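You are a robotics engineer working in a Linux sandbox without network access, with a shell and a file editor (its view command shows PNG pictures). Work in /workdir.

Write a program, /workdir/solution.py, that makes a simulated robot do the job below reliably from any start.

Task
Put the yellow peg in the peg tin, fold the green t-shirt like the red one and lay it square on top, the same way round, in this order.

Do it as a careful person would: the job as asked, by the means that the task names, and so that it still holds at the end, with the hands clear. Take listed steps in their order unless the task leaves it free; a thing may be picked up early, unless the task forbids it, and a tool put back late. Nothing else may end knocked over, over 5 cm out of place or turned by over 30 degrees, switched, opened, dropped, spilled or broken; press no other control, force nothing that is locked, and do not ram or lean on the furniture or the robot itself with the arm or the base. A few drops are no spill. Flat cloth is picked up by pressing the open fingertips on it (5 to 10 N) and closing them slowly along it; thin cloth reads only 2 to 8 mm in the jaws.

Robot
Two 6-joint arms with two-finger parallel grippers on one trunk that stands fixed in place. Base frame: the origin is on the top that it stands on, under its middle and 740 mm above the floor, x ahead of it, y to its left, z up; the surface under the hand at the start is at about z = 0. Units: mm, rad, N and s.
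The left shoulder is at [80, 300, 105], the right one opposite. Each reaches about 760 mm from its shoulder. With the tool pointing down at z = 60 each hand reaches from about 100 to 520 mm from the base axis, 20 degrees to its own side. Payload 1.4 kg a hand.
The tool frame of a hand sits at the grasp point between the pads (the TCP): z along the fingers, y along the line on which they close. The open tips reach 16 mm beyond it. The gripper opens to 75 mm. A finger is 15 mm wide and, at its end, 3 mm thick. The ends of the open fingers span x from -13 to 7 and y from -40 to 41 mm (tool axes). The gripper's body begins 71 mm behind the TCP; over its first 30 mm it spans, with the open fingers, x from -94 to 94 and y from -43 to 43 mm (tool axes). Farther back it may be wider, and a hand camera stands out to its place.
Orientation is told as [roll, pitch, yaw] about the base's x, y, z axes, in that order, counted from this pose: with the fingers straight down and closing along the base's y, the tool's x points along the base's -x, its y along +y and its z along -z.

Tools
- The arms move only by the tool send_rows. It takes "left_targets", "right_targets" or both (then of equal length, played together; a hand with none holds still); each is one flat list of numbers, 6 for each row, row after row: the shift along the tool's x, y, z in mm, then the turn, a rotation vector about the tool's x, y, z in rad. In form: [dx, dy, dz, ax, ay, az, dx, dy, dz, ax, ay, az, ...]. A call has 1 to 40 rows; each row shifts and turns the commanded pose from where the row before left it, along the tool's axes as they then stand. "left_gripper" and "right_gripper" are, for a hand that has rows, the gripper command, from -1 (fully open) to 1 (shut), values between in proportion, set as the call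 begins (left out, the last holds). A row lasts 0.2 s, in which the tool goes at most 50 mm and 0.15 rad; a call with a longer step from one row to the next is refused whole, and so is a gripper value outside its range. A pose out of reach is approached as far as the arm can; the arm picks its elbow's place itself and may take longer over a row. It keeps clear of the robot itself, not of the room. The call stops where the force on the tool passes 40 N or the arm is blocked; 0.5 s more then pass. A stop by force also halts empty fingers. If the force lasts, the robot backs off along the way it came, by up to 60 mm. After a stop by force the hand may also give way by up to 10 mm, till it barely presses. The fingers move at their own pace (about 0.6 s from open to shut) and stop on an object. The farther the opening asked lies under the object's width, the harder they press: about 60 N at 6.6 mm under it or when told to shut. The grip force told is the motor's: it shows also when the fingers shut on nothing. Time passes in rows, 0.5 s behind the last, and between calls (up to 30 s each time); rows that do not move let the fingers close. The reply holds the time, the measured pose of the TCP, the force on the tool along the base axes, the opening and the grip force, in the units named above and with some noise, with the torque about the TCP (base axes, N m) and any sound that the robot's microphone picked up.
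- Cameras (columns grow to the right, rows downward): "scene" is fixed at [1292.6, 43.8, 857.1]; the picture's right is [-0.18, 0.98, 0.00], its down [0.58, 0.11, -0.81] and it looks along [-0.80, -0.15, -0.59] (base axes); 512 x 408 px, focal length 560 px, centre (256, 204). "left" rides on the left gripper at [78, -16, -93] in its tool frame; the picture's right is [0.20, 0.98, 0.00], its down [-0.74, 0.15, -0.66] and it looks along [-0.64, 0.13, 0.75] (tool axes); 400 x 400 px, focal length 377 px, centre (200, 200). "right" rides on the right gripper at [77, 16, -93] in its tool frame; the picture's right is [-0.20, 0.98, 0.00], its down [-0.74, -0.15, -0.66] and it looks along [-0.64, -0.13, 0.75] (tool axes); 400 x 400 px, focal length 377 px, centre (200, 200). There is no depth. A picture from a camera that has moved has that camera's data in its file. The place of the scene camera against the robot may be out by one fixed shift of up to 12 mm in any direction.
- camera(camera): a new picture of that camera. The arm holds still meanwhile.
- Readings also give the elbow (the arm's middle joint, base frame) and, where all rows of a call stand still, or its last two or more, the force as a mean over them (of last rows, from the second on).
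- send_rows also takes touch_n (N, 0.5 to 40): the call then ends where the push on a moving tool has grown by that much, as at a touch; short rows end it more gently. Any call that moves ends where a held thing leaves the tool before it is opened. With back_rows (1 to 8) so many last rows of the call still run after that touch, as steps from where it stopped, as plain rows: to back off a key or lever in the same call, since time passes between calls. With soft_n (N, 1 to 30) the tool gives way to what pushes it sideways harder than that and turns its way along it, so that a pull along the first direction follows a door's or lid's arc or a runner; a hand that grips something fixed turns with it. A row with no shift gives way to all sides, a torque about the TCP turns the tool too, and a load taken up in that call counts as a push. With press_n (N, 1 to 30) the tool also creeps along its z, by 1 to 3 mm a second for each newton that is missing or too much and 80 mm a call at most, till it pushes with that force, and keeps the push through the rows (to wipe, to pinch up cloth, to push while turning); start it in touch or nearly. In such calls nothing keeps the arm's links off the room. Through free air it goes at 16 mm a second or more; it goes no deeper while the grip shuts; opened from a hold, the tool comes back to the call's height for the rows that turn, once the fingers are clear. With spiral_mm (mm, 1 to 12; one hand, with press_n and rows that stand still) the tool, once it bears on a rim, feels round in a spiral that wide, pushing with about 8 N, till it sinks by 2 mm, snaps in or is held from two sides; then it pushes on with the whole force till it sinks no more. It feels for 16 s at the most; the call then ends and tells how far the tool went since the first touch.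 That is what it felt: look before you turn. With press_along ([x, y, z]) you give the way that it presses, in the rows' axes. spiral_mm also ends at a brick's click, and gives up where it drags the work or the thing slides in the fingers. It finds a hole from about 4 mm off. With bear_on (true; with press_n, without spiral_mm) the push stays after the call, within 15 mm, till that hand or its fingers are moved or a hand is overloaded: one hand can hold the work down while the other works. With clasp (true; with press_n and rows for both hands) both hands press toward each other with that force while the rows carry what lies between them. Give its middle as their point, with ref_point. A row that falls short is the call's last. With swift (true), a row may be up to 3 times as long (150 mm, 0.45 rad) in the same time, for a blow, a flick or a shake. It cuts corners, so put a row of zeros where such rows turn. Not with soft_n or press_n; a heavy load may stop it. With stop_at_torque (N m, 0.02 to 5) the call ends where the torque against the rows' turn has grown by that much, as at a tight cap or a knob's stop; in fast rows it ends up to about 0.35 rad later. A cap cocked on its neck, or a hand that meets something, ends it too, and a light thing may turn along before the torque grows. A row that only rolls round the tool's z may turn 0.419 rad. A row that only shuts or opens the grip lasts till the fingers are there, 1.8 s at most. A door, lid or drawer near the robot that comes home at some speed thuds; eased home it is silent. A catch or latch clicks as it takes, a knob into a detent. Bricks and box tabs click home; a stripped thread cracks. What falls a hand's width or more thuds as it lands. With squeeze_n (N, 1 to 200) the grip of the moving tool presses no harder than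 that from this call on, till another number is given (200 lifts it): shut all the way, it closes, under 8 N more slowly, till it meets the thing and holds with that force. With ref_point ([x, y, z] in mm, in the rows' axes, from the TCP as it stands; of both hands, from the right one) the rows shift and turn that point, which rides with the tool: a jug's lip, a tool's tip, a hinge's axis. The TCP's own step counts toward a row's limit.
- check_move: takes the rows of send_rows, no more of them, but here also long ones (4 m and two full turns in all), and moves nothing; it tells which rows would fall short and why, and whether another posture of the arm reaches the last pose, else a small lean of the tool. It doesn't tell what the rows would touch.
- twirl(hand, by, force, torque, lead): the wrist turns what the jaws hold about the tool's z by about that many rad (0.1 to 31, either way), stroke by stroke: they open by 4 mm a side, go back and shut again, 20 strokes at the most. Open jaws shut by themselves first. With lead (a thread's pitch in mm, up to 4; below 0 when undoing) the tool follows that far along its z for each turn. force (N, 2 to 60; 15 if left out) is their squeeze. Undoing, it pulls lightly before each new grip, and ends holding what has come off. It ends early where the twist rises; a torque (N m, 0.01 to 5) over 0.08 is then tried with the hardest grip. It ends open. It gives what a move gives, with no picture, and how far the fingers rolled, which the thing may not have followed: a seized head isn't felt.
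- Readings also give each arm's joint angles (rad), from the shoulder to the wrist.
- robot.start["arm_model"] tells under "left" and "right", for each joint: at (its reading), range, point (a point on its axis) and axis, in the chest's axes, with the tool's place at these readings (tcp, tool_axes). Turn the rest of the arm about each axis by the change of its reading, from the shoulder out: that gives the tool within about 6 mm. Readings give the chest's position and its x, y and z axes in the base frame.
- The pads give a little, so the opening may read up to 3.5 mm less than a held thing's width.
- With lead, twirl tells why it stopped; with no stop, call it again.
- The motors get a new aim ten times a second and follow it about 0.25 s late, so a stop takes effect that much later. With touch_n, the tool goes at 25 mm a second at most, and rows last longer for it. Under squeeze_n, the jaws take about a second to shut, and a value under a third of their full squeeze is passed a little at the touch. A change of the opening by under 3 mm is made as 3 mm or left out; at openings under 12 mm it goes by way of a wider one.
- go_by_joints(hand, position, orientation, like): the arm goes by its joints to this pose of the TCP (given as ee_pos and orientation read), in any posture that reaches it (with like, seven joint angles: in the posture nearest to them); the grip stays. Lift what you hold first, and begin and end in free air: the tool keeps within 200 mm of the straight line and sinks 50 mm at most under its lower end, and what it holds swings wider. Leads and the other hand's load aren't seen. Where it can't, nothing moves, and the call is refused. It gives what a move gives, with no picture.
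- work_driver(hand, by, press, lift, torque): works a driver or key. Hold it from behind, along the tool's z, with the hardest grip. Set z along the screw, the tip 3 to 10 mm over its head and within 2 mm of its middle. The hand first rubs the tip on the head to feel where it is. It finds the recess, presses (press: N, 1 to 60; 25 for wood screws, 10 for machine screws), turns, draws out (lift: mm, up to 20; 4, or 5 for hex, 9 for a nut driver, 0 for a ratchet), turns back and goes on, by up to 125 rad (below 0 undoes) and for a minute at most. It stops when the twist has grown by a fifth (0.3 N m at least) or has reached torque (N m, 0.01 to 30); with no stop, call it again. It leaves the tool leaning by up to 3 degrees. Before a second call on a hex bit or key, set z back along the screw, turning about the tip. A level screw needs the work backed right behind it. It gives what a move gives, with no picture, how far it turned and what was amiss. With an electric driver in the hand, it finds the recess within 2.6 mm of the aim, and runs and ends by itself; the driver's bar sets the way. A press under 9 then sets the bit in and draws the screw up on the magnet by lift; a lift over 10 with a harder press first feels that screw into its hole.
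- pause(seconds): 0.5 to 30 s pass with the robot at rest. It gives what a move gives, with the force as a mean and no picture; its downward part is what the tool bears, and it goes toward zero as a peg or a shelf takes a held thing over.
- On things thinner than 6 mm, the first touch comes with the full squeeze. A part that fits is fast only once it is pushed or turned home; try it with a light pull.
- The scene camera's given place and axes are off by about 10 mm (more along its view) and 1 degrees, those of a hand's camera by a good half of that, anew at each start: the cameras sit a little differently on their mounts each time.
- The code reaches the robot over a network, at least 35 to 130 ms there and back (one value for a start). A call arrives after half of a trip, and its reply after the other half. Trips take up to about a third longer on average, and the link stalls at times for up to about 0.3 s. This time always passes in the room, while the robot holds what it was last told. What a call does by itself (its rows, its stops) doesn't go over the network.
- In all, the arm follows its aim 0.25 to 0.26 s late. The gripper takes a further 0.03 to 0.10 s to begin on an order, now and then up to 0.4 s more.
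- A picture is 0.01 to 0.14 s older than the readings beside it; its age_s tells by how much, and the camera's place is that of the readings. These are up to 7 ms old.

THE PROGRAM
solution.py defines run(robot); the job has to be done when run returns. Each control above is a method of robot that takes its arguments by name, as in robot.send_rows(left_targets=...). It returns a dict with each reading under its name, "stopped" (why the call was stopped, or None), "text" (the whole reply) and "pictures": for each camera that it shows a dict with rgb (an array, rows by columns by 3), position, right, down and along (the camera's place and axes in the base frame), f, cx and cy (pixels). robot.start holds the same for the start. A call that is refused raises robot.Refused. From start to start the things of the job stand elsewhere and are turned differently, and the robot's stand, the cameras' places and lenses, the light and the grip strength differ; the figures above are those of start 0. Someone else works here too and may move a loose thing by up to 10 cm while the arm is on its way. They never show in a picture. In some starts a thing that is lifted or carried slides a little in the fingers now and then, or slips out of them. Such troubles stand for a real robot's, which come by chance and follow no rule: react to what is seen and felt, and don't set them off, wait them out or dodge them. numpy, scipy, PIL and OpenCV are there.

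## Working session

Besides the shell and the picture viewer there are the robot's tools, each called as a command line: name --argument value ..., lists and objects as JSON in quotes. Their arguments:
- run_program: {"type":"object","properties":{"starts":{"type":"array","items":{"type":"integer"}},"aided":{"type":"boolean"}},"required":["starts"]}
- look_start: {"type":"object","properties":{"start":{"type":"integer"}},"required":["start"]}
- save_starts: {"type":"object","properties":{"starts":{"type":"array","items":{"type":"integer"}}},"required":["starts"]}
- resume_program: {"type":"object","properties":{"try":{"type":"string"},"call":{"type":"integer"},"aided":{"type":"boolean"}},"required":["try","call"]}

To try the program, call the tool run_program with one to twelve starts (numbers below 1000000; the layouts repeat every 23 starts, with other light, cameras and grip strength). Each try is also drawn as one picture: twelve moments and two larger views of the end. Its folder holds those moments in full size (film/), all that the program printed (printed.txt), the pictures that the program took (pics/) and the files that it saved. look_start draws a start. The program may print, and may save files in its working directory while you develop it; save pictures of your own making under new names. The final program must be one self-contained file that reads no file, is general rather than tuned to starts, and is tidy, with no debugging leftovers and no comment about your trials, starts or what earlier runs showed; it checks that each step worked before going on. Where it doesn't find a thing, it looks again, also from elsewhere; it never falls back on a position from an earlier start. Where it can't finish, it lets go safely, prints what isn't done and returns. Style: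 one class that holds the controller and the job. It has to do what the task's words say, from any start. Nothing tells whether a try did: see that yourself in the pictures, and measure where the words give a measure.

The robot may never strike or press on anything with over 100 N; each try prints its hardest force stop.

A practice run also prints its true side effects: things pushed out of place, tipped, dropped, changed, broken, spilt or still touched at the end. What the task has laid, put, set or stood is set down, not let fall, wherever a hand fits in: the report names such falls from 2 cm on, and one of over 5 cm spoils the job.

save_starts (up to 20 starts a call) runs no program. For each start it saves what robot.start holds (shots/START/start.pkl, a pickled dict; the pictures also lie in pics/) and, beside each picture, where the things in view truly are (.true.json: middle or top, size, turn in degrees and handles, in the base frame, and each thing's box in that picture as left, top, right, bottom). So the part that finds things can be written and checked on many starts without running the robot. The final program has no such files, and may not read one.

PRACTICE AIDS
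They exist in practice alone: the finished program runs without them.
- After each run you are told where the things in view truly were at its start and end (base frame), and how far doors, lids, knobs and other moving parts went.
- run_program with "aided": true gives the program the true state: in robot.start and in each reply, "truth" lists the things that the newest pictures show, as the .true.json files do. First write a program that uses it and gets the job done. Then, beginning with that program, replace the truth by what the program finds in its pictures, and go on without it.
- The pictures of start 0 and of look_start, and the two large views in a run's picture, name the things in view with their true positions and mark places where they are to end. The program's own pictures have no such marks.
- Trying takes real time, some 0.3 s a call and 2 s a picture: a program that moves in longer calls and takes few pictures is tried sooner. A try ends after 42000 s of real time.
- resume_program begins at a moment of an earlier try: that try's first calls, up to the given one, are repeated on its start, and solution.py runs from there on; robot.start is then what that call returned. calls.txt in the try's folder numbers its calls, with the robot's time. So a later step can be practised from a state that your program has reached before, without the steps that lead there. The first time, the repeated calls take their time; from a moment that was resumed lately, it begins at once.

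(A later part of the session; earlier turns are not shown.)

run_program --starts '[552,553,554,555,556,557,558,559,560,561,565,570]'

```text
start 552: the program ran to its end; ended at 303 s after 123 calls; force stops 0; side effects: none; picture: runs/042_start552/film.png
truly, at the start (base frame, mm): yellow peg middle [463.0, -185.0, 8.0], turned -22.0 degrees; camp tin top [386.0, -327.0, 4.0], turned 112.0 degrees; green t-shirt middle [419.0, 60.0, 2.0], its own corners (two of the hem, then the upper outer ends) [[650.0, 227.0, 2.0], [650.0, -106.0, 2.0], [304.0, -192.0, 3.0], [304.0, 312.0, 3.0]], the middle of its top edge [216.0, 60.0, 2.0], 100% lying open; peg tin middle [386.0, -327.0, 18.0], turned 112.0 degrees; dolly peg middle [387.0, -348.0, 12.0], turned 22.0 degrees; dolly peg middle [405.0, -361.0, 12.0], turned -158.0 degrees; folded red t-shirt middle [502.0, 479.0, 31.0], turned 98.0 degrees; folded blue t-shirt middle [500.0, 482.0, 10.0], turned 96.0 degrees; lamp battery middle [320.0, -620.0, 141.0], turned 94.0 degrees; battery charger middle [490.0, -680.0, 150.0], turned -90.0 degrees; lamp battery middle [320.0, -700.0, 141.0], turned 97.0 degrees; kitchen scale middle [170.0, -680.0, 129.0], turned 180.0 degrees
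truly, at the end (base frame, mm): yellow peg middle [383.0, -310.0, 12.0], turned 23.0 degrees; camp tin top [386.0, -327.0, 4.0], turned 112.0 degrees; green t-shirt middle [501.0, 479.0, 55.0], its own corners (two of the hem, then the upper outer ends) [[405.0, 414.0, 62.0], [413.0, 509.0, 43.0], [492.0, 422.0, 55.0], [458.0, 508.0, 59.0]], the middle of its top edge [408.0, 466.0, 56.0], 25% lying open; lamp battery middle [320.0, -620.0, 141.0], turned 94.0 degrees; dolly peg middle [387.0, -348.0, 12.0], turned 22.0 degrees; peg tin middle [386.0, -327.0, 18.0], turned 112.0 degrees; dolly peg middle [405.0, -361.0, 12.0], turned -158.0 degrees; kitchen scale middle [170.0, -680.0, 129.0], turned 180.0 degrees; lamp battery middle [320.0, -700.0, 141.0], turned 97.0 degrees; folded red t-shirt middle [502.0, 479.0, 31.0], turned 98.0 degrees; folded blue t-shirt middle [500.0, 482.0, 10.0], turned 96.0 degrees; battery charger middle [490.0, -680.0, 150.0], turned -90.0 degrees

start 553: the program ran to its end; ended at 324 s after 136 calls; force stops 0; side effects: none; picture: runs/042_start553/film.png
truly, at the start (base frame, mm): yellow peg middle [559.0, -326.0, 8.0], turned -97.0 degrees; camp tin top [369.0, -279.0, 4.0], turned 101.0 degrees; green t-shirt middle [328.0, 71.0, 2.0], its own corners (two of the hem, then the upper outer ends) [[566.0, 228.0, 2.0], [552.0, -105.0, 2.0], [203.0, -176.0, 3.0], [224.0, 328.0, 3.0]], the middle of its top edge [125.0, 80.0, 2.0], 100% lying open; dolly peg middle [381.0, -316.0, 12.0], turned -169.0 degrees; dolly peg middle [365.0, -299.0, 12.0], turned 11.0 degrees; peg tin middle [369.0, -279.0, 18.0], turned 101.0 degrees; folded red t-shirt middle [439.0, 394.0, 31.0], turned 89.0 degrees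; folded blue t-shirt middle [440.0, 404.0, 10.0], turned 86.0 degrees
truly, at the end (base frame, mm): yellow peg middle [371.0, -260.0, 12.0], turned -169.0 degrees; camp tin top [369.0, -279.0, 4.0], turned 101.0 degrees; green t-shirt middle [443.0, 403.0, 55.0], its own corners (two of the hem, then the upper outer ends) [[329.0, 362.0, 54.0], [338.0, 436.0, 49.0], [419.0, 351.0, 55.0], [404.0, 433.0, 66.0]], the middle of its top edge [350.0, 398.0, 58.0], 25% lying open; dolly peg middle [365.0, -299.0, 12.0], turned 11.0 degrees; dolly peg middle [381.0, -316.0, 12.0], turned -169.0 degrees; folded red t-shirt middle [439.0, 394.0, 31.0], turned 89.0 degrees; peg tin middle [369.0, -279.0, 18.0], turned 101.0 degrees; folded blue t-shirt middle [440.0, 404.0, 10.0], turned 86.0 degrees

start 554: the program ran to its end; ended at 342 s after 140 calls; force stops 0; side effects: none; picture: runs/042_start554/film.png
truly, at the start (base frame, mm): yellow peg middle [523.0, -414.0, 8.0], turned -25.0 degrees; camp tin top [428.0, -303.0, 4.0], turned 96.0 degrees; green t-shirt middle [337.0, 27.0, 2.0], its own corners (two of the hem, then the upper outer ends) [[569.0, 192.0, 2.0], [568.0, -141.0, 2.0], [221.0, -225.0, 3.0], [223.0, 280.0, 3.0]], the middle of its top edge [134.0, 28.0, 2.0], 100% lying open; folded red t-shirt middle [320.0, 418.0, 31.0], turned 96.0 degrees; folded blue t-shirt middle [318.0, 422.0, 10.0], turned 94.0 degrees; battery charger middle [440.0, -730.0, 150.0], turned -90.0 degrees; dolly peg middle [423.0, -322.0, 12.0], turned 6.0 degrees; dolly peg middle [437.0, -340.0, 12.0], turned -174.0 degrees; peg tin middle [428.0, -303.0, 18.0], turned 96.0 degrees
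truly, at the end (base frame, mm): yellow peg middle [424.0, -282.0, 12.0], turned 6.0 degrees; camp tin top [428.0, -303.0, 4.0], turned 96.0 degrees; green t-shirt middle [317.0, 423.0, 55.0], its own corners (two of the hem, then the upper outer ends) [[210.0, 381.0, 51.0], [217.0, 442.0, 43.0], [302.0, 376.0, 55.0], [282.0, 462.0, 54.0]], the middle of its top edge [228.0, 407.0, 59.0], 25% lying open; folded red t-shirt middle [320.0, 418.0, 31.0], turned 96.0 degrees; folded blue t-shirt middle [318.0, 422.0, 10.0], turned 94.0 degrees; dolly peg middle [423.0, -322.0, 12.0], turned 6.0 degrees; dolly peg middle [437.0, -340.0, 12.0], turned -174.0 degrees; peg tin middle [428.0, -303.0, 18.0], turned 96.0 degrees; battery charger middle [440.0, -730.0, 150.0], turned -90.0 degrees

start 555: the program ran to its end; ended at 313 s after 129 calls; force stops 0; side effects: none; picture: runs/042_start555/film.png
truly, at the start (base frame, mm): yellow peg middle [563.0, -205.0, 8.0], turned -58.0 degrees; camp tin top [492.0, -324.0, 4.0], turned 95.0 degrees; green t-shirt middle [296.0, 48.0, 2.0], its own corners (two of the hem, then the upper outer ends) [[532.0, 208.0, 2.0], [523.0, -125.0, 2.0], [174.0, -201.0, 3.0], [189.0, 303.0, 2.0]], the middle of its top edge [93.0, 54.0, 2.0], 100% lying open; dolly peg middle [487.0, -343.0, 12.0], turned 5.0 degrees; peg tin middle [492.0, -324.0, 18.0], turned 95.0 degrees; dolly peg middle [501.0, -361.0, 12.0], turned -175.0 degrees; folded red t-shirt middle [444.0, 461.0, 31.0], turned 104.0 degrees; folded blue t-shirt middle [442.0, 463.0, 10.0], turned 102.0 degrees; lamp battery middle [270.0, -620.0, 141.0], turned 94.0 degrees; battery charger middle [440.0, -680.0, 150.0], turned -90.0 degrees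; lamp battery middle [270.0, -700.0, 141.0], turned 97.0 degrees
truly, at the end (base frame, mm): yellow peg middle [488.0, -304.0, 12.0], turned 6.0 degrees; camp tin top [492.0, -324.0, 4.0], turned 95.0 degrees; green t-shirt middle [439.0, 462.0, 56.0], its own corners (two of the hem, then the upper outer ends) [[334.0, 399.0, 42.0], [334.0, 488.0, 43.0], [418.0, 466.0, 51.0], [417.0, 491.0, 54.0]], the middle of its top edge [353.0, 449.0, 51.0], 25% lying open; lamp battery middle [270.0, -620.0, 141.0], turned 94.0 degrees; folded red t-shirt middle [444.0, 461.0, 31.0], turned 104.0 degrees; lamp battery middle [270.0, -700.0, 141.0], turned 97.0 degrees; folded blue t-shirt middle [442.0, 463.0, 10.0], turned 102.0 degrees; kitchen scale middle [120.0, -680.0, 129.0], turned 180.0 degrees; dolly peg middle [487.0, -343.0, 12.0], turned 5.0 degrees; battery charger middle [440.0, -680.0, 150.0], turned -90.0 degrees; peg tin middle [492.0, -324.0, 18.0], turned 95.0 degrees; dolly peg middle [501.0, -361.0, 12.0], turned -175.0 degrees

start 556: the program ran to its end; ended at 368 s after 144 calls; force stops 0; side effects: none; picture: runs/042_start556/film.png
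truly, at the start (base frame, mm): yellow peg middle [503.0, -175.0, 8.0], turned -135.0 degrees; camp tin top [326.0, -231.0, 4.0], turned 99.0 degrees; green t-shirt middle [357.0, 184.0, 2.0], its own corners (two of the hem, then the upper outer ends) [[599.0, 336.0, 2.0], [577.0, 3.0, 2.0], [226.0, -60.0, 3.0], [259.0, 444.0, 3.0]], the middle of its top edge [155.0, 197.0, 2.0], 100% lying open; dolly peg middle [337.0, -268.0, 12.0], turned -171.0 degrees; dolly peg middle [322.0, -251.0, 12.0], turned 9.0 degrees; peg tin middle [326.0, -231.0, 18.0], turned 99.0 degrees; kitchen scale tare button middle [65.0, -494.0, 139.0], slid to -0.0 (shut 0.0, open 2.0); kitchen scale middle [120.0, -580.0, 129.0], turned 180.0 degrees
truly, at the end (base frame, mm): yellow peg middle [328.0, -209.0, 12.0], turned -172.0 degrees; camp tin top [326.0, -231.0, 4.0], turned 99.0 degrees; green t-shirt middle [470.0, 566.0, 54.0], its own corners (two of the hem, then the upper outer ends) [[392.0, 471.0, 46.0], [366.0, 566.0, 43.0], [452.0, 565.0, 53.0], [436.0, 575.0, 47.0]], the middle of its top edge [388.0, 523.0, 64.0], 26% lying open; lamp battery middle [270.0, -520.0, 141.0], turned 94.0 degrees; kitchen scale tare button middle [65.0, -494.0, 139.0], slid to -0.0 (shut 0.0, open 2.0); kitchen scale middle [120.0, -580.0, 129.0], turned 180.0 degrees; battery charger middle [440.0, -580.0, 150.0], turned -90.0 degrees; dolly peg middle [337.0, -268.0, 12.0], turned -171.0 degrees; dolly peg middle [322.0, -251.0, 12.0], turned 9.0 degrees; peg tin middle [326.0, -231.0, 18.0], turned 99.0 degrees; folded red t-shirt middle [460.0, 587.0, 31.0], turned 124.0 degrees
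truly, parts that move: kitchen scale tare button slides from 0 (shut) to 2 (open) mm: -0 at the start, -0 to -0 on the way, -0 at the end

start 557: the program ran to its end; ended at 339 s after 131 calls; force stops 0; side effects: none; picture: runs/042_start557/film.png
truly, at the start (base frame, mm): yellow peg middle [425.0, -208.0, 8.0], turned -144.0 degrees; camp tin top [286.0, -239.0, 4.0], turned 84.0 degrees; green t-shirt middle [366.0, 131.0, 2.0], its own corners (two of the hem, then the upper outer ends) [[599.0, 295.0, 2.0], [596.0, -38.0, 2.0], [249.0, -120.0, 3.0], [254.0, 385.0, 3.0]], the middle of its top edge [163.0, 133.0, 2.0], 100% lying open; dolly peg middle [287.0, -277.0, 12.0], turned 174.0 degrees; peg tin middle [286.0, -239.0, 18.0], turned 84.0 degrees; dolly peg middle [277.0, -257.0, 12.0], turned -6.0 degrees; kitchen scale tare button middle [65.0, -494.0, 139.0], slid to -0.0 (shut 0.0, open 2.0); kitchen scale middle [120.0, -580.0, 129.0], turned 180.0 degrees
truly, at the end (base frame, mm): yellow peg middle [298.0, -215.0, 12.0], turned 175.0 degrees; camp tin top [286.0, -239.0, 4.0], turned 84.0 degrees; green t-shirt middle [381.0, 582.0, 54.0], its own corners (two of the hem, then the upper outer ends) [[279.0, 528.0, 49.0], [272.0, 616.0, 48.0], [377.0, 528.0, 55.0], [336.0, 612.0, 57.0]], the middle of its top edge [291.0, 558.0, 48.0], 26% lying open; lamp battery middle [270.0, -520.0, 141.0], turned 94.0 degrees; kitchen scale tare button middle [65.0, -494.0, 139.0], slid to -0.0 (shut 0.0, open 2.0); kitchen scale middle [120.0, -580.0, 129.0], turned 180.0 degrees; battery charger middle [440.0, -580.0, 150.0], turned -90.0 degrees; dolly peg middle [287.0, -277.0, 12.0], turned 174.0 degrees; dolly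 peg middle [277.0, -257.0, 12.0], turned -6.0 degrees; peg tin middle [286.0, -239.0, 18.0], turned 84.0 degrees; folded red t-shirt middle [375.0, 580.0, 31.0], turned 103.0 degrees; folded blue t-shirt middle [373.0, 582.0, 10.0], turned 101.0 degrees
truly, parts that move: kitchen scale tare button slides from 0 (shut) to 2 (open) mm: -0 at the start, -0 to -0 on the way, -0 at the end

start 558: the program ran to its end; ended at 336 s after 131 calls; force stops 0; side effects: none; picture: runs/042_start558/film.png
truly, at the start (base frame, mm): yellow peg middle [498.0, -290.0, 8.0], turned -80.0 degrees; camp tin top [359.0, -364.0, 4.0], turned 106.0 degrees; green t-shirt middle [461.0, 17.0, 2.0], its own corners (two of the hem, then the upper outer ends) [[690.0, 187.0, 2.0], [695.0, -146.0, 2.0], [350.0, -237.0, 3.0], [342.0, 267.0, 3.0]], the middle of its top edge [258.0, 14.0, 2.0], 100% lying open; peg tin middle [359.0, -364.0, 18.0], turned 106.0 degrees; dolly peg middle [358.0, -384.0, 12.0], turned 16.0 degrees; dolly peg middle [375.0, -399.0, 12.0], turned -164.0 degrees; folded red t-shirt middle [366.0, 442.0, 31.0], turned 70.0 degrees; folded blue t-shirt middle [371.0, 447.0, 10.0], turned 68.0 degrees
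truly, at the end (base frame, mm): yellow peg middle [355.0, -345.0, 12.0], turned 15.0 degrees; camp tin top [359.0, -364.0, 4.0], turned 106.0 degrees; green t-shirt middle [374.0, 448.0, 55.0], its own corners (two of the hem, then the upper outer ends) [[258.0, 462.0, 56.0], [295.0, 523.0, 53.0], [354.0, 465.0, 51.0], [358.0, 499.0, 51.0]], the middle of its top edge [280.0, 471.0, 58.0], 25% lying open; folded red t-shirt middle [366.0, 442.0, 31.0], turned 70.0 degrees; dolly peg middle [358.0, -384.0, 12.0], turned 16.0 degrees; peg tin middle [359.0, -364.0, 18.0], turned 106.0 degrees; dolly peg middle [375.0, -399.0, 12.0], turned -164.0 degrees; folded blue t-shirt middle [371.0, 447.0, 10.0], turned 68.0 degrees

start 559: the program ran to its end; ended at 363 s after 142 calls; force stops 0; side effects: none; picture: runs/042_start559/film.png
truly, at the start (base frame, mm): yellow peg middle [523.0, -215.0, 8.0], turned -65.0 degrees; camp tin top [326.0, -161.0, 4.0], turned 94.0 degrees; green t-shirt middle [348.0, 156.0, 2.0], its own corners (two of the hem, then the upper outer ends) [[585.0, 315.0, 2.0], [574.0, -18.0, 2.0], [225.0, -92.0, 3.0], [241.0, 412.0, 3.0]], the middle of its top edge [145.0, 163.0, 2.0], 100% lying open; dolly peg middle [334.0, -198.0, 12.0], turned -176.0 degrees; dolly peg middle [321.0, -180.0, 12.0], turned 4.0 degrees; peg tin middle [326.0, -161.0, 18.0], turned 94.0 degrees; folded red t-shirt middle [422.0, 504.0, 31.0], turned 102.0 degrees; folded blue t-shirt middle [419.0, 506.0, 10.0], turned 100.0 degrees
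truly, at the end (base frame, mm): yellow peg middle [331.0, -138.0, 12.0], turned 5.0 degrees; camp tin top [326.0, -161.0, 4.0], turned 94.0 degrees; green t-shirt middle [426.0, 508.0, 55.0], its own corners (two of the hem, then the upper outer ends) [[320.0, 451.0, 56.0], [314.0, 519.0, 49.0], [422.0, 462.0, 55.0], [387.0, 535.0, 57.0]], the middle of its top edge [337.0, 493.0, 62.0], 26% lying open; lamp battery middle [220.0, -520.0, 141.0], turned 94.0 degrees; battery charger middle [390.0, -580.0, 150.0], turned -90.0 degrees; folded red t-shirt middle [422.0, 504.0, 31.0], turned 102.0 degrees; folded blue t-shirt middle [419.0, 506.0, 10.0], turned 100.0 degrees; dolly peg middle [334.0, -198.0, 12.0], turned -176.0 degrees; dolly peg middle [321.0, -180.0, 12.0], turned 4.0 degrees; peg tin middle [326.0, -161.0, 18.0], turned 94.0 degrees

start 560: the program ran to its end; ended at 346 s after 136 calls; force stops 0; side effects: none; picture: runs/042_start560/film.png
truly, at the start (base frame, mm): yellow peg middle [462.0, -295.0, 8.0], turned -125.0 degrees; camp tin top [391.0, -140.0, 4.0], turned 93.0 degrees; green t-shirt middle [386.0, 155.0, 2.0], its own corners (two of the hem, then the upper outer ends) [[612.0, 329.0, 2.0], [623.0, -4.0, 2.0], [279.0, -101.0, 3.0], [263.0, 403.0, 3.0]], the middle of its top edge [183.0, 148.0, 2.0], 100% lying open; dolly peg middle [398.0, -177.0, 12.0], turned -177.0 degrees; dolly peg middle [385.0, -159.0, 12.0], turned 3.0 degrees; peg tin middle [391.0, -140.0, 18.0], turned 93.0 degrees; lamp battery middle [270.0, -520.0, 141.0], turned 94.0 degrees; folded red t-shirt middle [495.0, 546.0, 31.0], turned 92.0 degrees; battery charger middle [440.0, -580.0, 150.0], turned -90.0 degrees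; folded blue t-shirt middle [495.0, 554.0, 10.0], turned 89.0 degrees; kitchen scale middle [120.0, -580.0, 129.0], turned 180.0 degrees
truly, at the end (base frame, mm): yellow peg middle [396.0, -117.0, 12.0], turned -178.0 degrees; camp tin top [391.0, -140.0, 4.0], turned 93.0 degrees; green t-shirt middle [494.0, 538.0, 56.0], its own corners (two of the hem, then the upper outer ends) [[383.0, 490.0, 54.0], [410.0, 583.0, 43.0], [473.0, 478.0, 53.0], [468.0, 587.0, 57.0]], the middle of its top edge [398.0, 533.0, 60.0], 24% lying open; lamp battery middle [270.0, -520.0, 141.0], turned 94.0 degrees; lamp battery middle [270.0, -600.0, 141.0], turned 97.0 degrees; kitchen scale middle [120.0, -580.0, 129.0], turned 180.0 degrees; battery charger middle [440.0, -580.0, 150.0], turned -90.0 degrees; folded red t-shirt middle [495.0, 546.0, 31.0], turned 92.0 degrees; dolly peg middle [398.0, -177.0, 12.0], turned -177.0 degrees; dolly peg middle [385.0, -159.0, 12.0], turned 3.0 degrees; folded blue t-shirt middle [495.0, 554.0, 10.0], turned 89.0 degrees; peg tin middle [391.0, -140.0, 18.0], turned 93.0 degrees; wax tin middle [270.0, -800.0, 130.0], turned 90.0 degrees

start 561: the program ran to its end; ended at 338 s after 141 calls; force stops 0; side effects: none; picture: runs/042_start561/film.png
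truly, at the start (base frame, mm): yellow peg middle [523.0, -134.0, 8.0], turned 166.0 degrees; camp tin top [307.0, -227.0, 4.0], turned 50.0 degrees; green t-shirt middle [329.0, 140.0, 2.0], its own corners (two of the hem, then the upper outer ends) [[568.0, 295.0, 2.0], [552.0, -37.0, 2.0], [202.0, -106.0, 3.0], [227.0, 398.0, 3.0]], the middle of its top edge [126.0, 150.0, 2.0], 100% lying open; dolly peg middle [287.0, -260.0, 12.0], turned 140.0 degrees; peg tin middle [307.0, -227.0, 18.0], turned 50.0 degrees; dolly peg middle [290.0, -237.0, 12.0], turned -40.0 degrees; lamp battery middle [220.0, -520.0, 141.0], turned 94.0 degrees; kitchen scale tare button middle [15.0, -494.0, 139.0], slid to -0.0 (shut 0.0, open 2.0); kitchen scale middle [70.0, -580.0, 129.0], turned 180.0 degrees
truly, at the end (base frame, mm): yellow peg middle [328.0, -211.0, 12.0], turned 137.0 degrees; camp tin top [307.0, -227.0, 4.0], turned 50.0 degrees; green t-shirt middle [233.0, 576.0, 56.0], its own corners (two of the hem, then the upper outer ends) [[144.0, 488.0, 50.0], [135.0, 591.0, 43.0], [237.0, 531.0, 55.0], [197.0, 608.0, 58.0]], the middle of its top edge [146.0, 540.0, 61.0], 25% lying open; lamp battery middle [220.0, -520.0, 141.0], turned 94.0 degrees; lamp battery middle [220.0, -600.0, 141.0], turned 97.0 degrees; battery charger middle [390.0, -580.0, 150.0], turned -90.0 degrees; kitchen scale tare button middle [15.0, -494.0, 139.0], slid to -0.0 (shut 0.0, open 2.0); kitchen scale middle [70.0, -580.0, 129.0], turned 180.0 degrees; folded red t-shirt middle [226.0, 561.0, 31.0], turned 107.0 degrees; dolly peg middle [287.0, -260.0, 12.0], turned 140.0 degrees; dolly peg middle [290.0, -237.0, 12.0], turned -40.0 degrees; folded blue t-shirt middle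 [224.0, 564.0, 10.0], turned 104.0 degrees; peg tin middle [307.0, -227.0, 18.0], turned 50.0 degrees
truly, parts that move: kitchen scale tare button slides from 0 (shut) to 2 (open) mm: -0 at the start, -0 to -0 on the way, -0 at the end

start 565: the program ran to its end; ended at 384 s after 146 calls; force stops 0; side effects: none; picture: runs/042_start565/film.png
truly, at the start (base frame, mm): yellow peg middle [542.0, -146.0, 8.0], turned 111.0 degrees; camp tin top [308.0, -237.0, 4.0], turned 71.0 degrees; green t-shirt middle [331.0, 171.0, 2.0], its own corners (two of the hem, then the upper outer ends) [[559.0, 342.0, 2.0], [566.0, 9.0, 2.0], [221.0, -84.0, 3.0], [211.0, 421.0, 3.0]], the middle of its top edge [128.0, 167.0, 2.0], 100% lying open; dolly peg middle [301.0, -274.0, 12.0], turned 161.0 degrees; peg tin middle [308.0, -237.0, 18.0], turned 71.0 degrees; dolly peg middle [296.0, -253.0, 12.0], turned -19.0 degrees; folded blue t-shirt middle [391.0, 565.0, 10.0], turned 76.0 degrees; kitchen scale tare button middle [15.0, -494.0, 139.0], slid to -0.0 (shut 0.0, open 2.0); kitchen scale middle [70.0, -580.0, 129.0], turned 180.0 degrees
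truly, at the end (base frame, mm): yellow peg middle [324.0, -216.0, 12.0], turned 162.0 degrees; camp tin top [308.0, -237.0, 4.0], turned 71.0 degrees; green t-shirt middle [397.0, 555.0, 55.0], its own corners (two of the hem, then the upper outer ends) [[280.0, 513.0, 49.0], [305.0, 620.0, 43.0], [374.0, 514.0, 54.0], [374.0, 597.0, 59.0]], the middle of its top edge [300.0, 560.0, 57.0], 25% lying open; lamp battery middle [220.0, -520.0, 141.0], turned 94.0 degrees; battery charger middle [390.0, -580.0, 150.0], turned -90.0 degrees; kitchen scale tare button middle [15.0, -494.0, 139.0], slid to -0.0 (shut 0.0, open 2.0); kitchen scale middle [70.0, -580.0, 129.0], turned 180.0 degrees; dolly peg middle [301.0, -274.0, 12.0], turned 161.0 degrees; dolly peg middle [296.0, -253.0, 12.0], turned -19.0 degrees; folded red t-shirt middle [388.0, 554.0, 31.0], turned 79.0 degrees; peg tin middle [308.0, -237.0, 18.0], turned 71.0 degrees; folded blue t-shirt middle [391.0, 565.0, 10.0], turned 76.0 degrees
truly, parts that move: kitchen scale tare button slides from 0 (shut) to 2 (open) mm: -0 at the start, -0 to -0 on the way, -0 at the end

start 570: the program ran to its end; ended at 310 s after 125 calls; force stops 0; side effects: none; picture: runs/042_start570/film.png
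truly, at the start (base frame, mm): yellow peg middle [427.0, -303.0, 8.0], turned -94.0 degrees; camp tin top [312.0, -202.0, 4.0], turned 112.0 degrees; green t-shirt middle [355.0, 145.0, 2.0], its own corners (two of the hem, then the upper outer ends) [[573.0, 328.0, 2.0], [598.0, -4.0, 2.0], [262.0, -114.0, 2.0], [221.0, 388.0, 3.0]], the middle of its top edge [153.0, 129.0, 2.0], 100% lying open; dolly peg middle [331.0, -235.0, 12.0], turned -158.0 degrees; dolly peg middle [313.0, -222.0, 12.0], turned 22.0 degrees; peg tin middle [312.0, -202.0, 18.0], turned 112.0 degrees; folded red t-shirt middle [449.0, 556.0, 31.0], turned 60.0 degrees; folded blue t-shirt middle [456.0, 558.0, 10.0], turned 57.0 degrees; kitchen scale tare button middle [65.0, -494.0, 139.0], slid to -0.0 (shut 0.0, open 2.0); kitchen scale middle [120.0, -580.0, 129.0], turned 180.0 degrees
truly, at the end (base frame, mm): yellow peg middle [311.0, -180.0, 12.0], turned -156.0 degrees; camp tin top [312.0, -202.0, 4.0], turned 112.0 degrees; green t-shirt middle [446.0, 548.0, 54.0], its own corners (two of the hem, then the upper outer ends) [[330.0, 568.0, 49.0], [391.0, 639.0, 43.0], [397.0, 510.0, 56.0], [434.0, 605.0, 52.0]], the middle of its top edge [377.0, 612.0, 57.0], 26% lying open; lamp battery middle [270.0, -520.0, 141.0], turned 94.0 degrees; kitchen scale tare button middle [65.0, -494.0, 139.0], slid to -0.0 (shut 0.0, open 2.0); kitchen scale middle [120.0, -580.0, 129.0], turned 180.0 degrees; battery charger middle [440.0, -580.0, 150.0], turned -90.0 degrees; dolly peg middle [331.0, -235.0, 12.0], turned -158.0 degrees; dolly peg middle [313.0, -222.0, 12.0], turned 22.0 degrees; peg tin middle [312.0, -202.0, 18.0], turned 112.0 degrees; folded red t-shirt middle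 [449.0, 556.0, 31.0], turned 60.0 degrees
truly, parts that move: kitchen scale tare button slides from 0 (shut) to 2 (open) mm: -0 at the start, -0 to -0 on the way, -0 at the end
```

```bash
cd /workdir/dev; cp job.py job_042.py; tail -qn1 ../runs/042_*/out.txt | cut -c1-200; grep -H "Stopped\|The peg is in" ../runs/042_*/out.txt | cut -c1-220; cat land.py; python3 land.py ../runs/042_*; cat stages.py; cat ends.py
```

```text
The peg is in the tin and the green shirt lies folded on the red one.
The peg is in the tin and the green shirt lies folded on the red one.
The peg is in the tin and the green shirt lies folded on the red one.
The peg is in the tin and the green shirt lies folded on the red one.
Stopped: the green shirt lies 30 mm and 5 degrees off the red one. Not done: checking the pile.
The peg is in the tin and the green shirt lies folded on the red one.
The peg is in the tin and the green shirt lies folded on the red one.
The peg is in the tin and the green shirt lies folded on the red one.
The peg is in the tin and the green shirt lies folded on the red one.
The peg is in the tin and the green shirt lies folded on the red one.
The peg is in the tin and the green shirt lies folded on the red one.
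Stopped: the green shirt lies 31 mm and 4 degrees off the red one. Not done: checking the pile.
../runs/042_start552/out.txt:The peg is in the tin and the green shirt lies folded on the red one.
../runs/042_start553/out.txt:The peg is in the tin and the green shirt lies folded on the red one.
../runs/042_start554/out.txt:The peg is in the tin and the green shirt lies folded on the red one.
../runs/042_start555/out.txt:The peg is in the tin and the green shirt lies folded on the red one.
../runs/042_start556/out.txt:Stopped: the green shirt lies 30 mm and 5 degrees off the red one. Not done: checking the pile.
../runs/042_start557/out.txt:The peg is in the tin and the green shirt lies folded on the red one.
../runs/042_start558/out.txt:The peg is in the tin and the green shirt lies folded on the red one.
../runs/042_start559/out.txt:The peg is in the tin and the green shirt lies folded on the red one.
../runs/042_start560/out.txt:The peg is in the tin and the green shirt lies folded on the red one.
../runs/042_start561/out.txt:The peg is in the tin and the green shirt lies folded on the red one.
../runs/042_start565/out.txt:The peg is in the tin and the green shirt lies folded on the red one.
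../runs/042_start570/out.txt:Stopped: the green shirt lies 31 mm and 4 degrees off the red one. Not done: checking the pile.
from rl import *
import re
rows=[]
for d in sys.argv[1:]:
    if not os.path.exists(d+'/end.pkl'): continue
    st={s['stage']:s for s in (pickle.load(open(f,'rb')) for f in glob.glob(d+'/state_*.pkl'))}; END=pickle.load(open(d+'/end.pkl','rb'))
    c,p=END['cloth'],END['pile']; b=st['laying the shirt on the pile']; j=job(d); L=[e for e in pickle.load(open(d+'/log.pkl','rb')) if e['stage']=='laying the shirt on the pile' and e['name']=='send_rows']
    T=[]
    for e in L:
        j.readings=e['r']; tool=j.true_pose('left',j.joints('left'))[1]; T.append((e['k'].get('left_gripper'),j.tip('left'),j.gap('left'),tool))
    k=[i for i,t in enumerate(T) if t[0]==1][-1]
    touch,shut,end=T[k-1],T[k],T[k+1]
    loc=lambda t:np.r_[J.local(p,t[1][:2]),t[1][2]]; lc=lambda t:J.local(b['cloth'],t[1][:2])
    z=shut[3][:,2]; lean=np.degrees(np.arcsin(z[:2]@J.turning(p[2])[0])); tilt=np.degrees(np.arcsin(end[3][:2,2]@J.turning(p[2])[1]))
    off=J.local(p,c[:2]); w=b['size'][1]
    print(d[-7:-8:-1],d[-3:],'off',off.round(),'ang %2.0f'%J.wrap(c[2]-p[2]),'w %d>%d'%(w,END['size'][1]),'l %d>%d'%(b['size'][0],END['size'][0]),'| touch',(lc(touch)-[0,w/2]).round(),'z%.0f'%touch[1][2],'shut',(lc(shut)-[0,w/2]).round(),'gap',shut[2],end[2],'end',(loc(end)-[0,w/2-36,0]).round(),'lean %.0f tilt %.0f'%(lean,tilt),'a0 %.0f'%J.wrap(b['cloth'][2]-p[2]),'lead %.0f trail %.0f'%(off[1]+END['size'][1]/2,off[1]-END['size'][1]/2))
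t 552 off [ 4. -3.] ang  5 w 175>182 l 214>194 | touch [ -5. -13.] z10 shut [ -0. -14.] gap 4.5 4.5 end [ 0.  1. 58.] lean 22 tilt -9 a0 0 lead 88 trail -95
t 553 off [6. 7.] ang  6 w 181>179 l 218>207 | touch [ -5. -12.] z9 shut [ -4. -18.] gap 4.9 4.9 end [-1.  1. 65.] lean 13 tilt -9 a0 -0 lead 97 trail -82
t 554 off [2. 7.] ang  5 w 182>179 l 214>197 | touch [-7. -9.] z7 shut [ -6. -14.] gap 6.0 5.2 end [-3.  2. 62.] lean 4 tilt -9 a0 -1 lead 96 trail -83
t 555 off [-5.  5.] ang -1 w 179>188 l 216>193 | touch [ -6. -11.] z7 shut [ -5. -14.] gap 4.1 4.1 end [-2.  1. 57.] lean 15 tilt -9 a0 0 lead 99 trail -89
t 556 off [ -1. -21.] ang -5 w 193>186 l 219>188 | touch [ -5. -12.] z13 shut [ -0. -16.] gap 4.3 4.3 end [-2. -2. 58.] lean 28 tilt -9 a0 -1 lead 72 trail -115
t 557 off [3. 1.] ang -4 w 182>190 l 216>209 | touch [ -5. -10.] z10 shut [ -2. -16.] gap 5.2 5.2 end [ 1.  4. 59.] lean 16 tilt -9 a0 0 lead 96 trail -94
t 558 off [ 1. 10.] ang  4 w 180>186 l 205>204 | touch [ -8. -12.] z9 shut [ -8. -19.] gap 5.9 5.8 end [-4.  1. 65.] lean 6 tilt -9 a0 1 lead 103 trail -84
t 559 off [6. 4.] ang  4 w 186>186 l 216>202 | touch [ -5. -13.] z12 shut [ -2. -17.] gap 5.9 5.7 end [-0. -0. 63.] lean 16 tilt -9 a0 2 lead 98 trail -89
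t 560 off [ 2. -8.] ang  1 w 176>178 l 217>194 | touch [ -8. -11.] z14 shut [ -2. -12.] gap 4.4 4.0 end [-4.  1. 69.] lean 36 tilt -8 a0 -1 lead 82 trail -97
t 561 off [ 6. 14.] ang  5 w 176>182 l 211>197 | touch [ -6. -11.] z9 shut [ -4. -17.] gap 5.5 5.5 end [-2.  2. 65.] lean 10 tilt -8 a0 2 lead 105 trail -78
t 565 off [6. 2.] ang  7 w 180>187 l 208>201 | touch [-4. -7.] z6 shut [ -4. -13.] gap 7.0 6.5 end [-2.  3. 62.] lean 15 tilt -8 a0 1 lead 96 trail -92
t 570 off [  2. -12.] ang -4 w 186>205 l 212>197 | touch [ -6. -11.] z13 shut [ -2. -16.] gap 5.3 5.2 end [-3. -5. 63.] lean 31 tilt -0 a0 2 lead 91 trail -115
"""per run: strip, packet after the fold, before the draw, on the pile (red outline drawn), side view"""
from rl import *
cols=[]
for d in sys.argv[1:]:
    if not os.path.exists(d+'/end.pkl'): continue
    L=log(d); P=[e for e in L if 'p' in e]; st={s['stage']:s for s in (pickle.load(open(f,'rb')) for f in glob.glob(d+'/state_*.pkl'))}; END=pickle.load(open(d+'/end.pkl','rb')); col=[]
    aim=lambda e:e['p'][:2]-e['R'][:2,2]*e['p'][2]/e['R'][2,2]
    def last(stage,pl): E=[e for e in P if e['stage']==stage and e['p'][2]>300 and np.hypot(*(aim(e)-pl[:2]))<170]; return E[-1] if E else None
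    for stage,pl,z in(('folding the shirt across',st['turning the shirt']['cloth'],12),('lining the shirt up with the pile',np.r_[st['laying the shirt on the pile']['cloth'][:2],END['pile'][2]],12),('checking the pile',END['pile'],55)):
        e=last(stage,pl); im=ortho(e,pl,z,(135,120)) if e else np.zeros((270,240,3),'u1'); cv2.rectangle(im,(120-94,135-114),(120+94,135+114),(0,255,255),1); col.append(label(im,d[-3:]))
    E=[e for e in P if e['stage']=='side']; col.append(cv2.resize(cv2.imread(E[0]['file'])[20:300,40:360],(240,210),interpolation=cv2.INTER_AREA) if E else np.zeros((210,240,3),'u1')); cols.append(np.vstack(col))
    c,p=END['cloth'],END['pile']; print(d[-3:],'off',J.local(p,c[:2]).round(),round(J.wrap(c[2]-p[2])),'size',END['size'].round(),'before',J.local(np.r_[p[:2],J.wrap(p[2],180)],st['laying the shirt on the pile']['cloth'][:2]).round(),round(J.wrap(st['laying the shirt on the pile']['cloth'][2]-p[2])),st['laying the shirt on the pile']['size'].round(),'pile',p.round(),open(d+'/out.txt').read().strip().split('\n')[-1][:50])
cv2.imwrite('/workdir/view/t.png',np.hstack(cols))
"""ortho of the end picture of runs, with length profile"""
from rl import *
ims=[]
for d in sys.argv[1:]:
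    L=log(d); END=pickle.load(open(d+'/end.pkl','rb')); p=END['pile']; e=[e for e in L if 'p' in e and e['stage']=='checking the pile'][-1]
    im=ortho(e,p,55,(140,125),1.4); m=J.colours(im[...,::-1].astype('f4'))['green'].astype('u1'); m=cv2.morphologyEx(m,cv2.MORPH_CLOSE,np.ones((5,5),'u1'))
    cs=max(cv2.findContours(m,0,1)[0],key=len)[:,0]; u,v=140-cs[:,1]/1.4,125-cs[:,0]/1.4; c=END['cloth']; vc=(v.max()+v.min())/2
    prof=[(int(u[abs(v-vc-k)<6].max()),int(u[abs(v-vc-k)<6].min())) for k in (70,35,0,-35,-70)]
    print(d[-12:],'off',J.local(p,c[:2]).round(),round(J.wrap(c[2]-p[2])),END['size'].round(),'v',int(v.max()),int(v.min()),'prof',prof,'len',[a-b for a,b in prof])
    cv2.rectangle(im,(int((125-94)*1.4),int((140-114)*1.4)),(int((125+94)*1.4),int((140+114)*1.4)),(0,255,255),1); ims.append(label(im,d[-12:]))
tile(ims,min(4,len(ims)))
```

```bash
cd /workdir/dev; python3 stages.py ../runs/042_start55[2-7]; cp ../view/t.png ../view/t1.png; python3 stages.py ../runs/042_start55[89] ../runs/042_start5[67]*; cp ../view/t.png ../view/t2.png
```

```text
552 off [ 4. -3.] 5 size [195. 183.] before [  -5. -226.] 0 [214. 176.] pile [500. 486.  10.] The peg is in the tin and the green shirt lies fol
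553 off [6. 7.] 6 size [207. 180.] before [  -7. -231.] 0 [218. 182.] pile [436. 396.   1.] The peg is in the tin and the green shirt lies fol
554 off [2. 7.] 5 size [197. 180.] before [   4. -233.] -1 [215. 183.] pile [314. 422.   8.] The peg is in the tin and the green shirt lies fol
555 off [-5.  5.] -1 size [193. 188.] before [ -43. -229.] 0 [216. 180.] pile [442. 466.  15.] The peg is in the tin and the green shirt lies fol
556 off [ -1. -21.] -5 size [189. 187.] before [-125. -226.] -1 [219. 194.] pile [456. 592.  35.] Stopped: the green shirt lies 30 mm and 5 degrees 
557 off [3. 1.] -4 size [210. 190.] before [ -14. -230.] 0 [216. 183.] pile [374. 586.  15.] The peg is in the tin and the green shirt lies fol
558 off [ 1. 10.] 4 size [204. 187.] before [   4. -225.] 1 [205. 181.] pile [368. 444. -19.] The peg is in the tin and the green shirt lies fol
559 off [6. 4.] 4 size [202. 187.] before [   5. -227.] 2 [217. 187.] pile [416. 506.  13.] The peg is in the tin and the green shirt lies fol
560 off [ 2. -8.] 1 size [195. 179.] before [  -2. -233.] -1 [217. 177.] pile [494. 554.   4.] The peg is in the tin and the green shirt lies fol
561 off [ 6. 14.] 5 size [197. 183.] before [   6. -227.] 2 [211. 176.] pile [226. 566.  17.] The peg is in the tin and the green shirt lies fol
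565 off [6. 2.] 7 size [202. 188.] before [  -2. -233.] 1 [209. 180.] pile [386. 556. -10.] The peg is in the tin and the green shirt lies fol
570 off [  2. -12.] -4 size [197. 206.] before [   0. -227.] 2 [212. 186.] pile [446. 562. -29.] Stopped: the green shirt lies 31 mm and 4 degrees 
```

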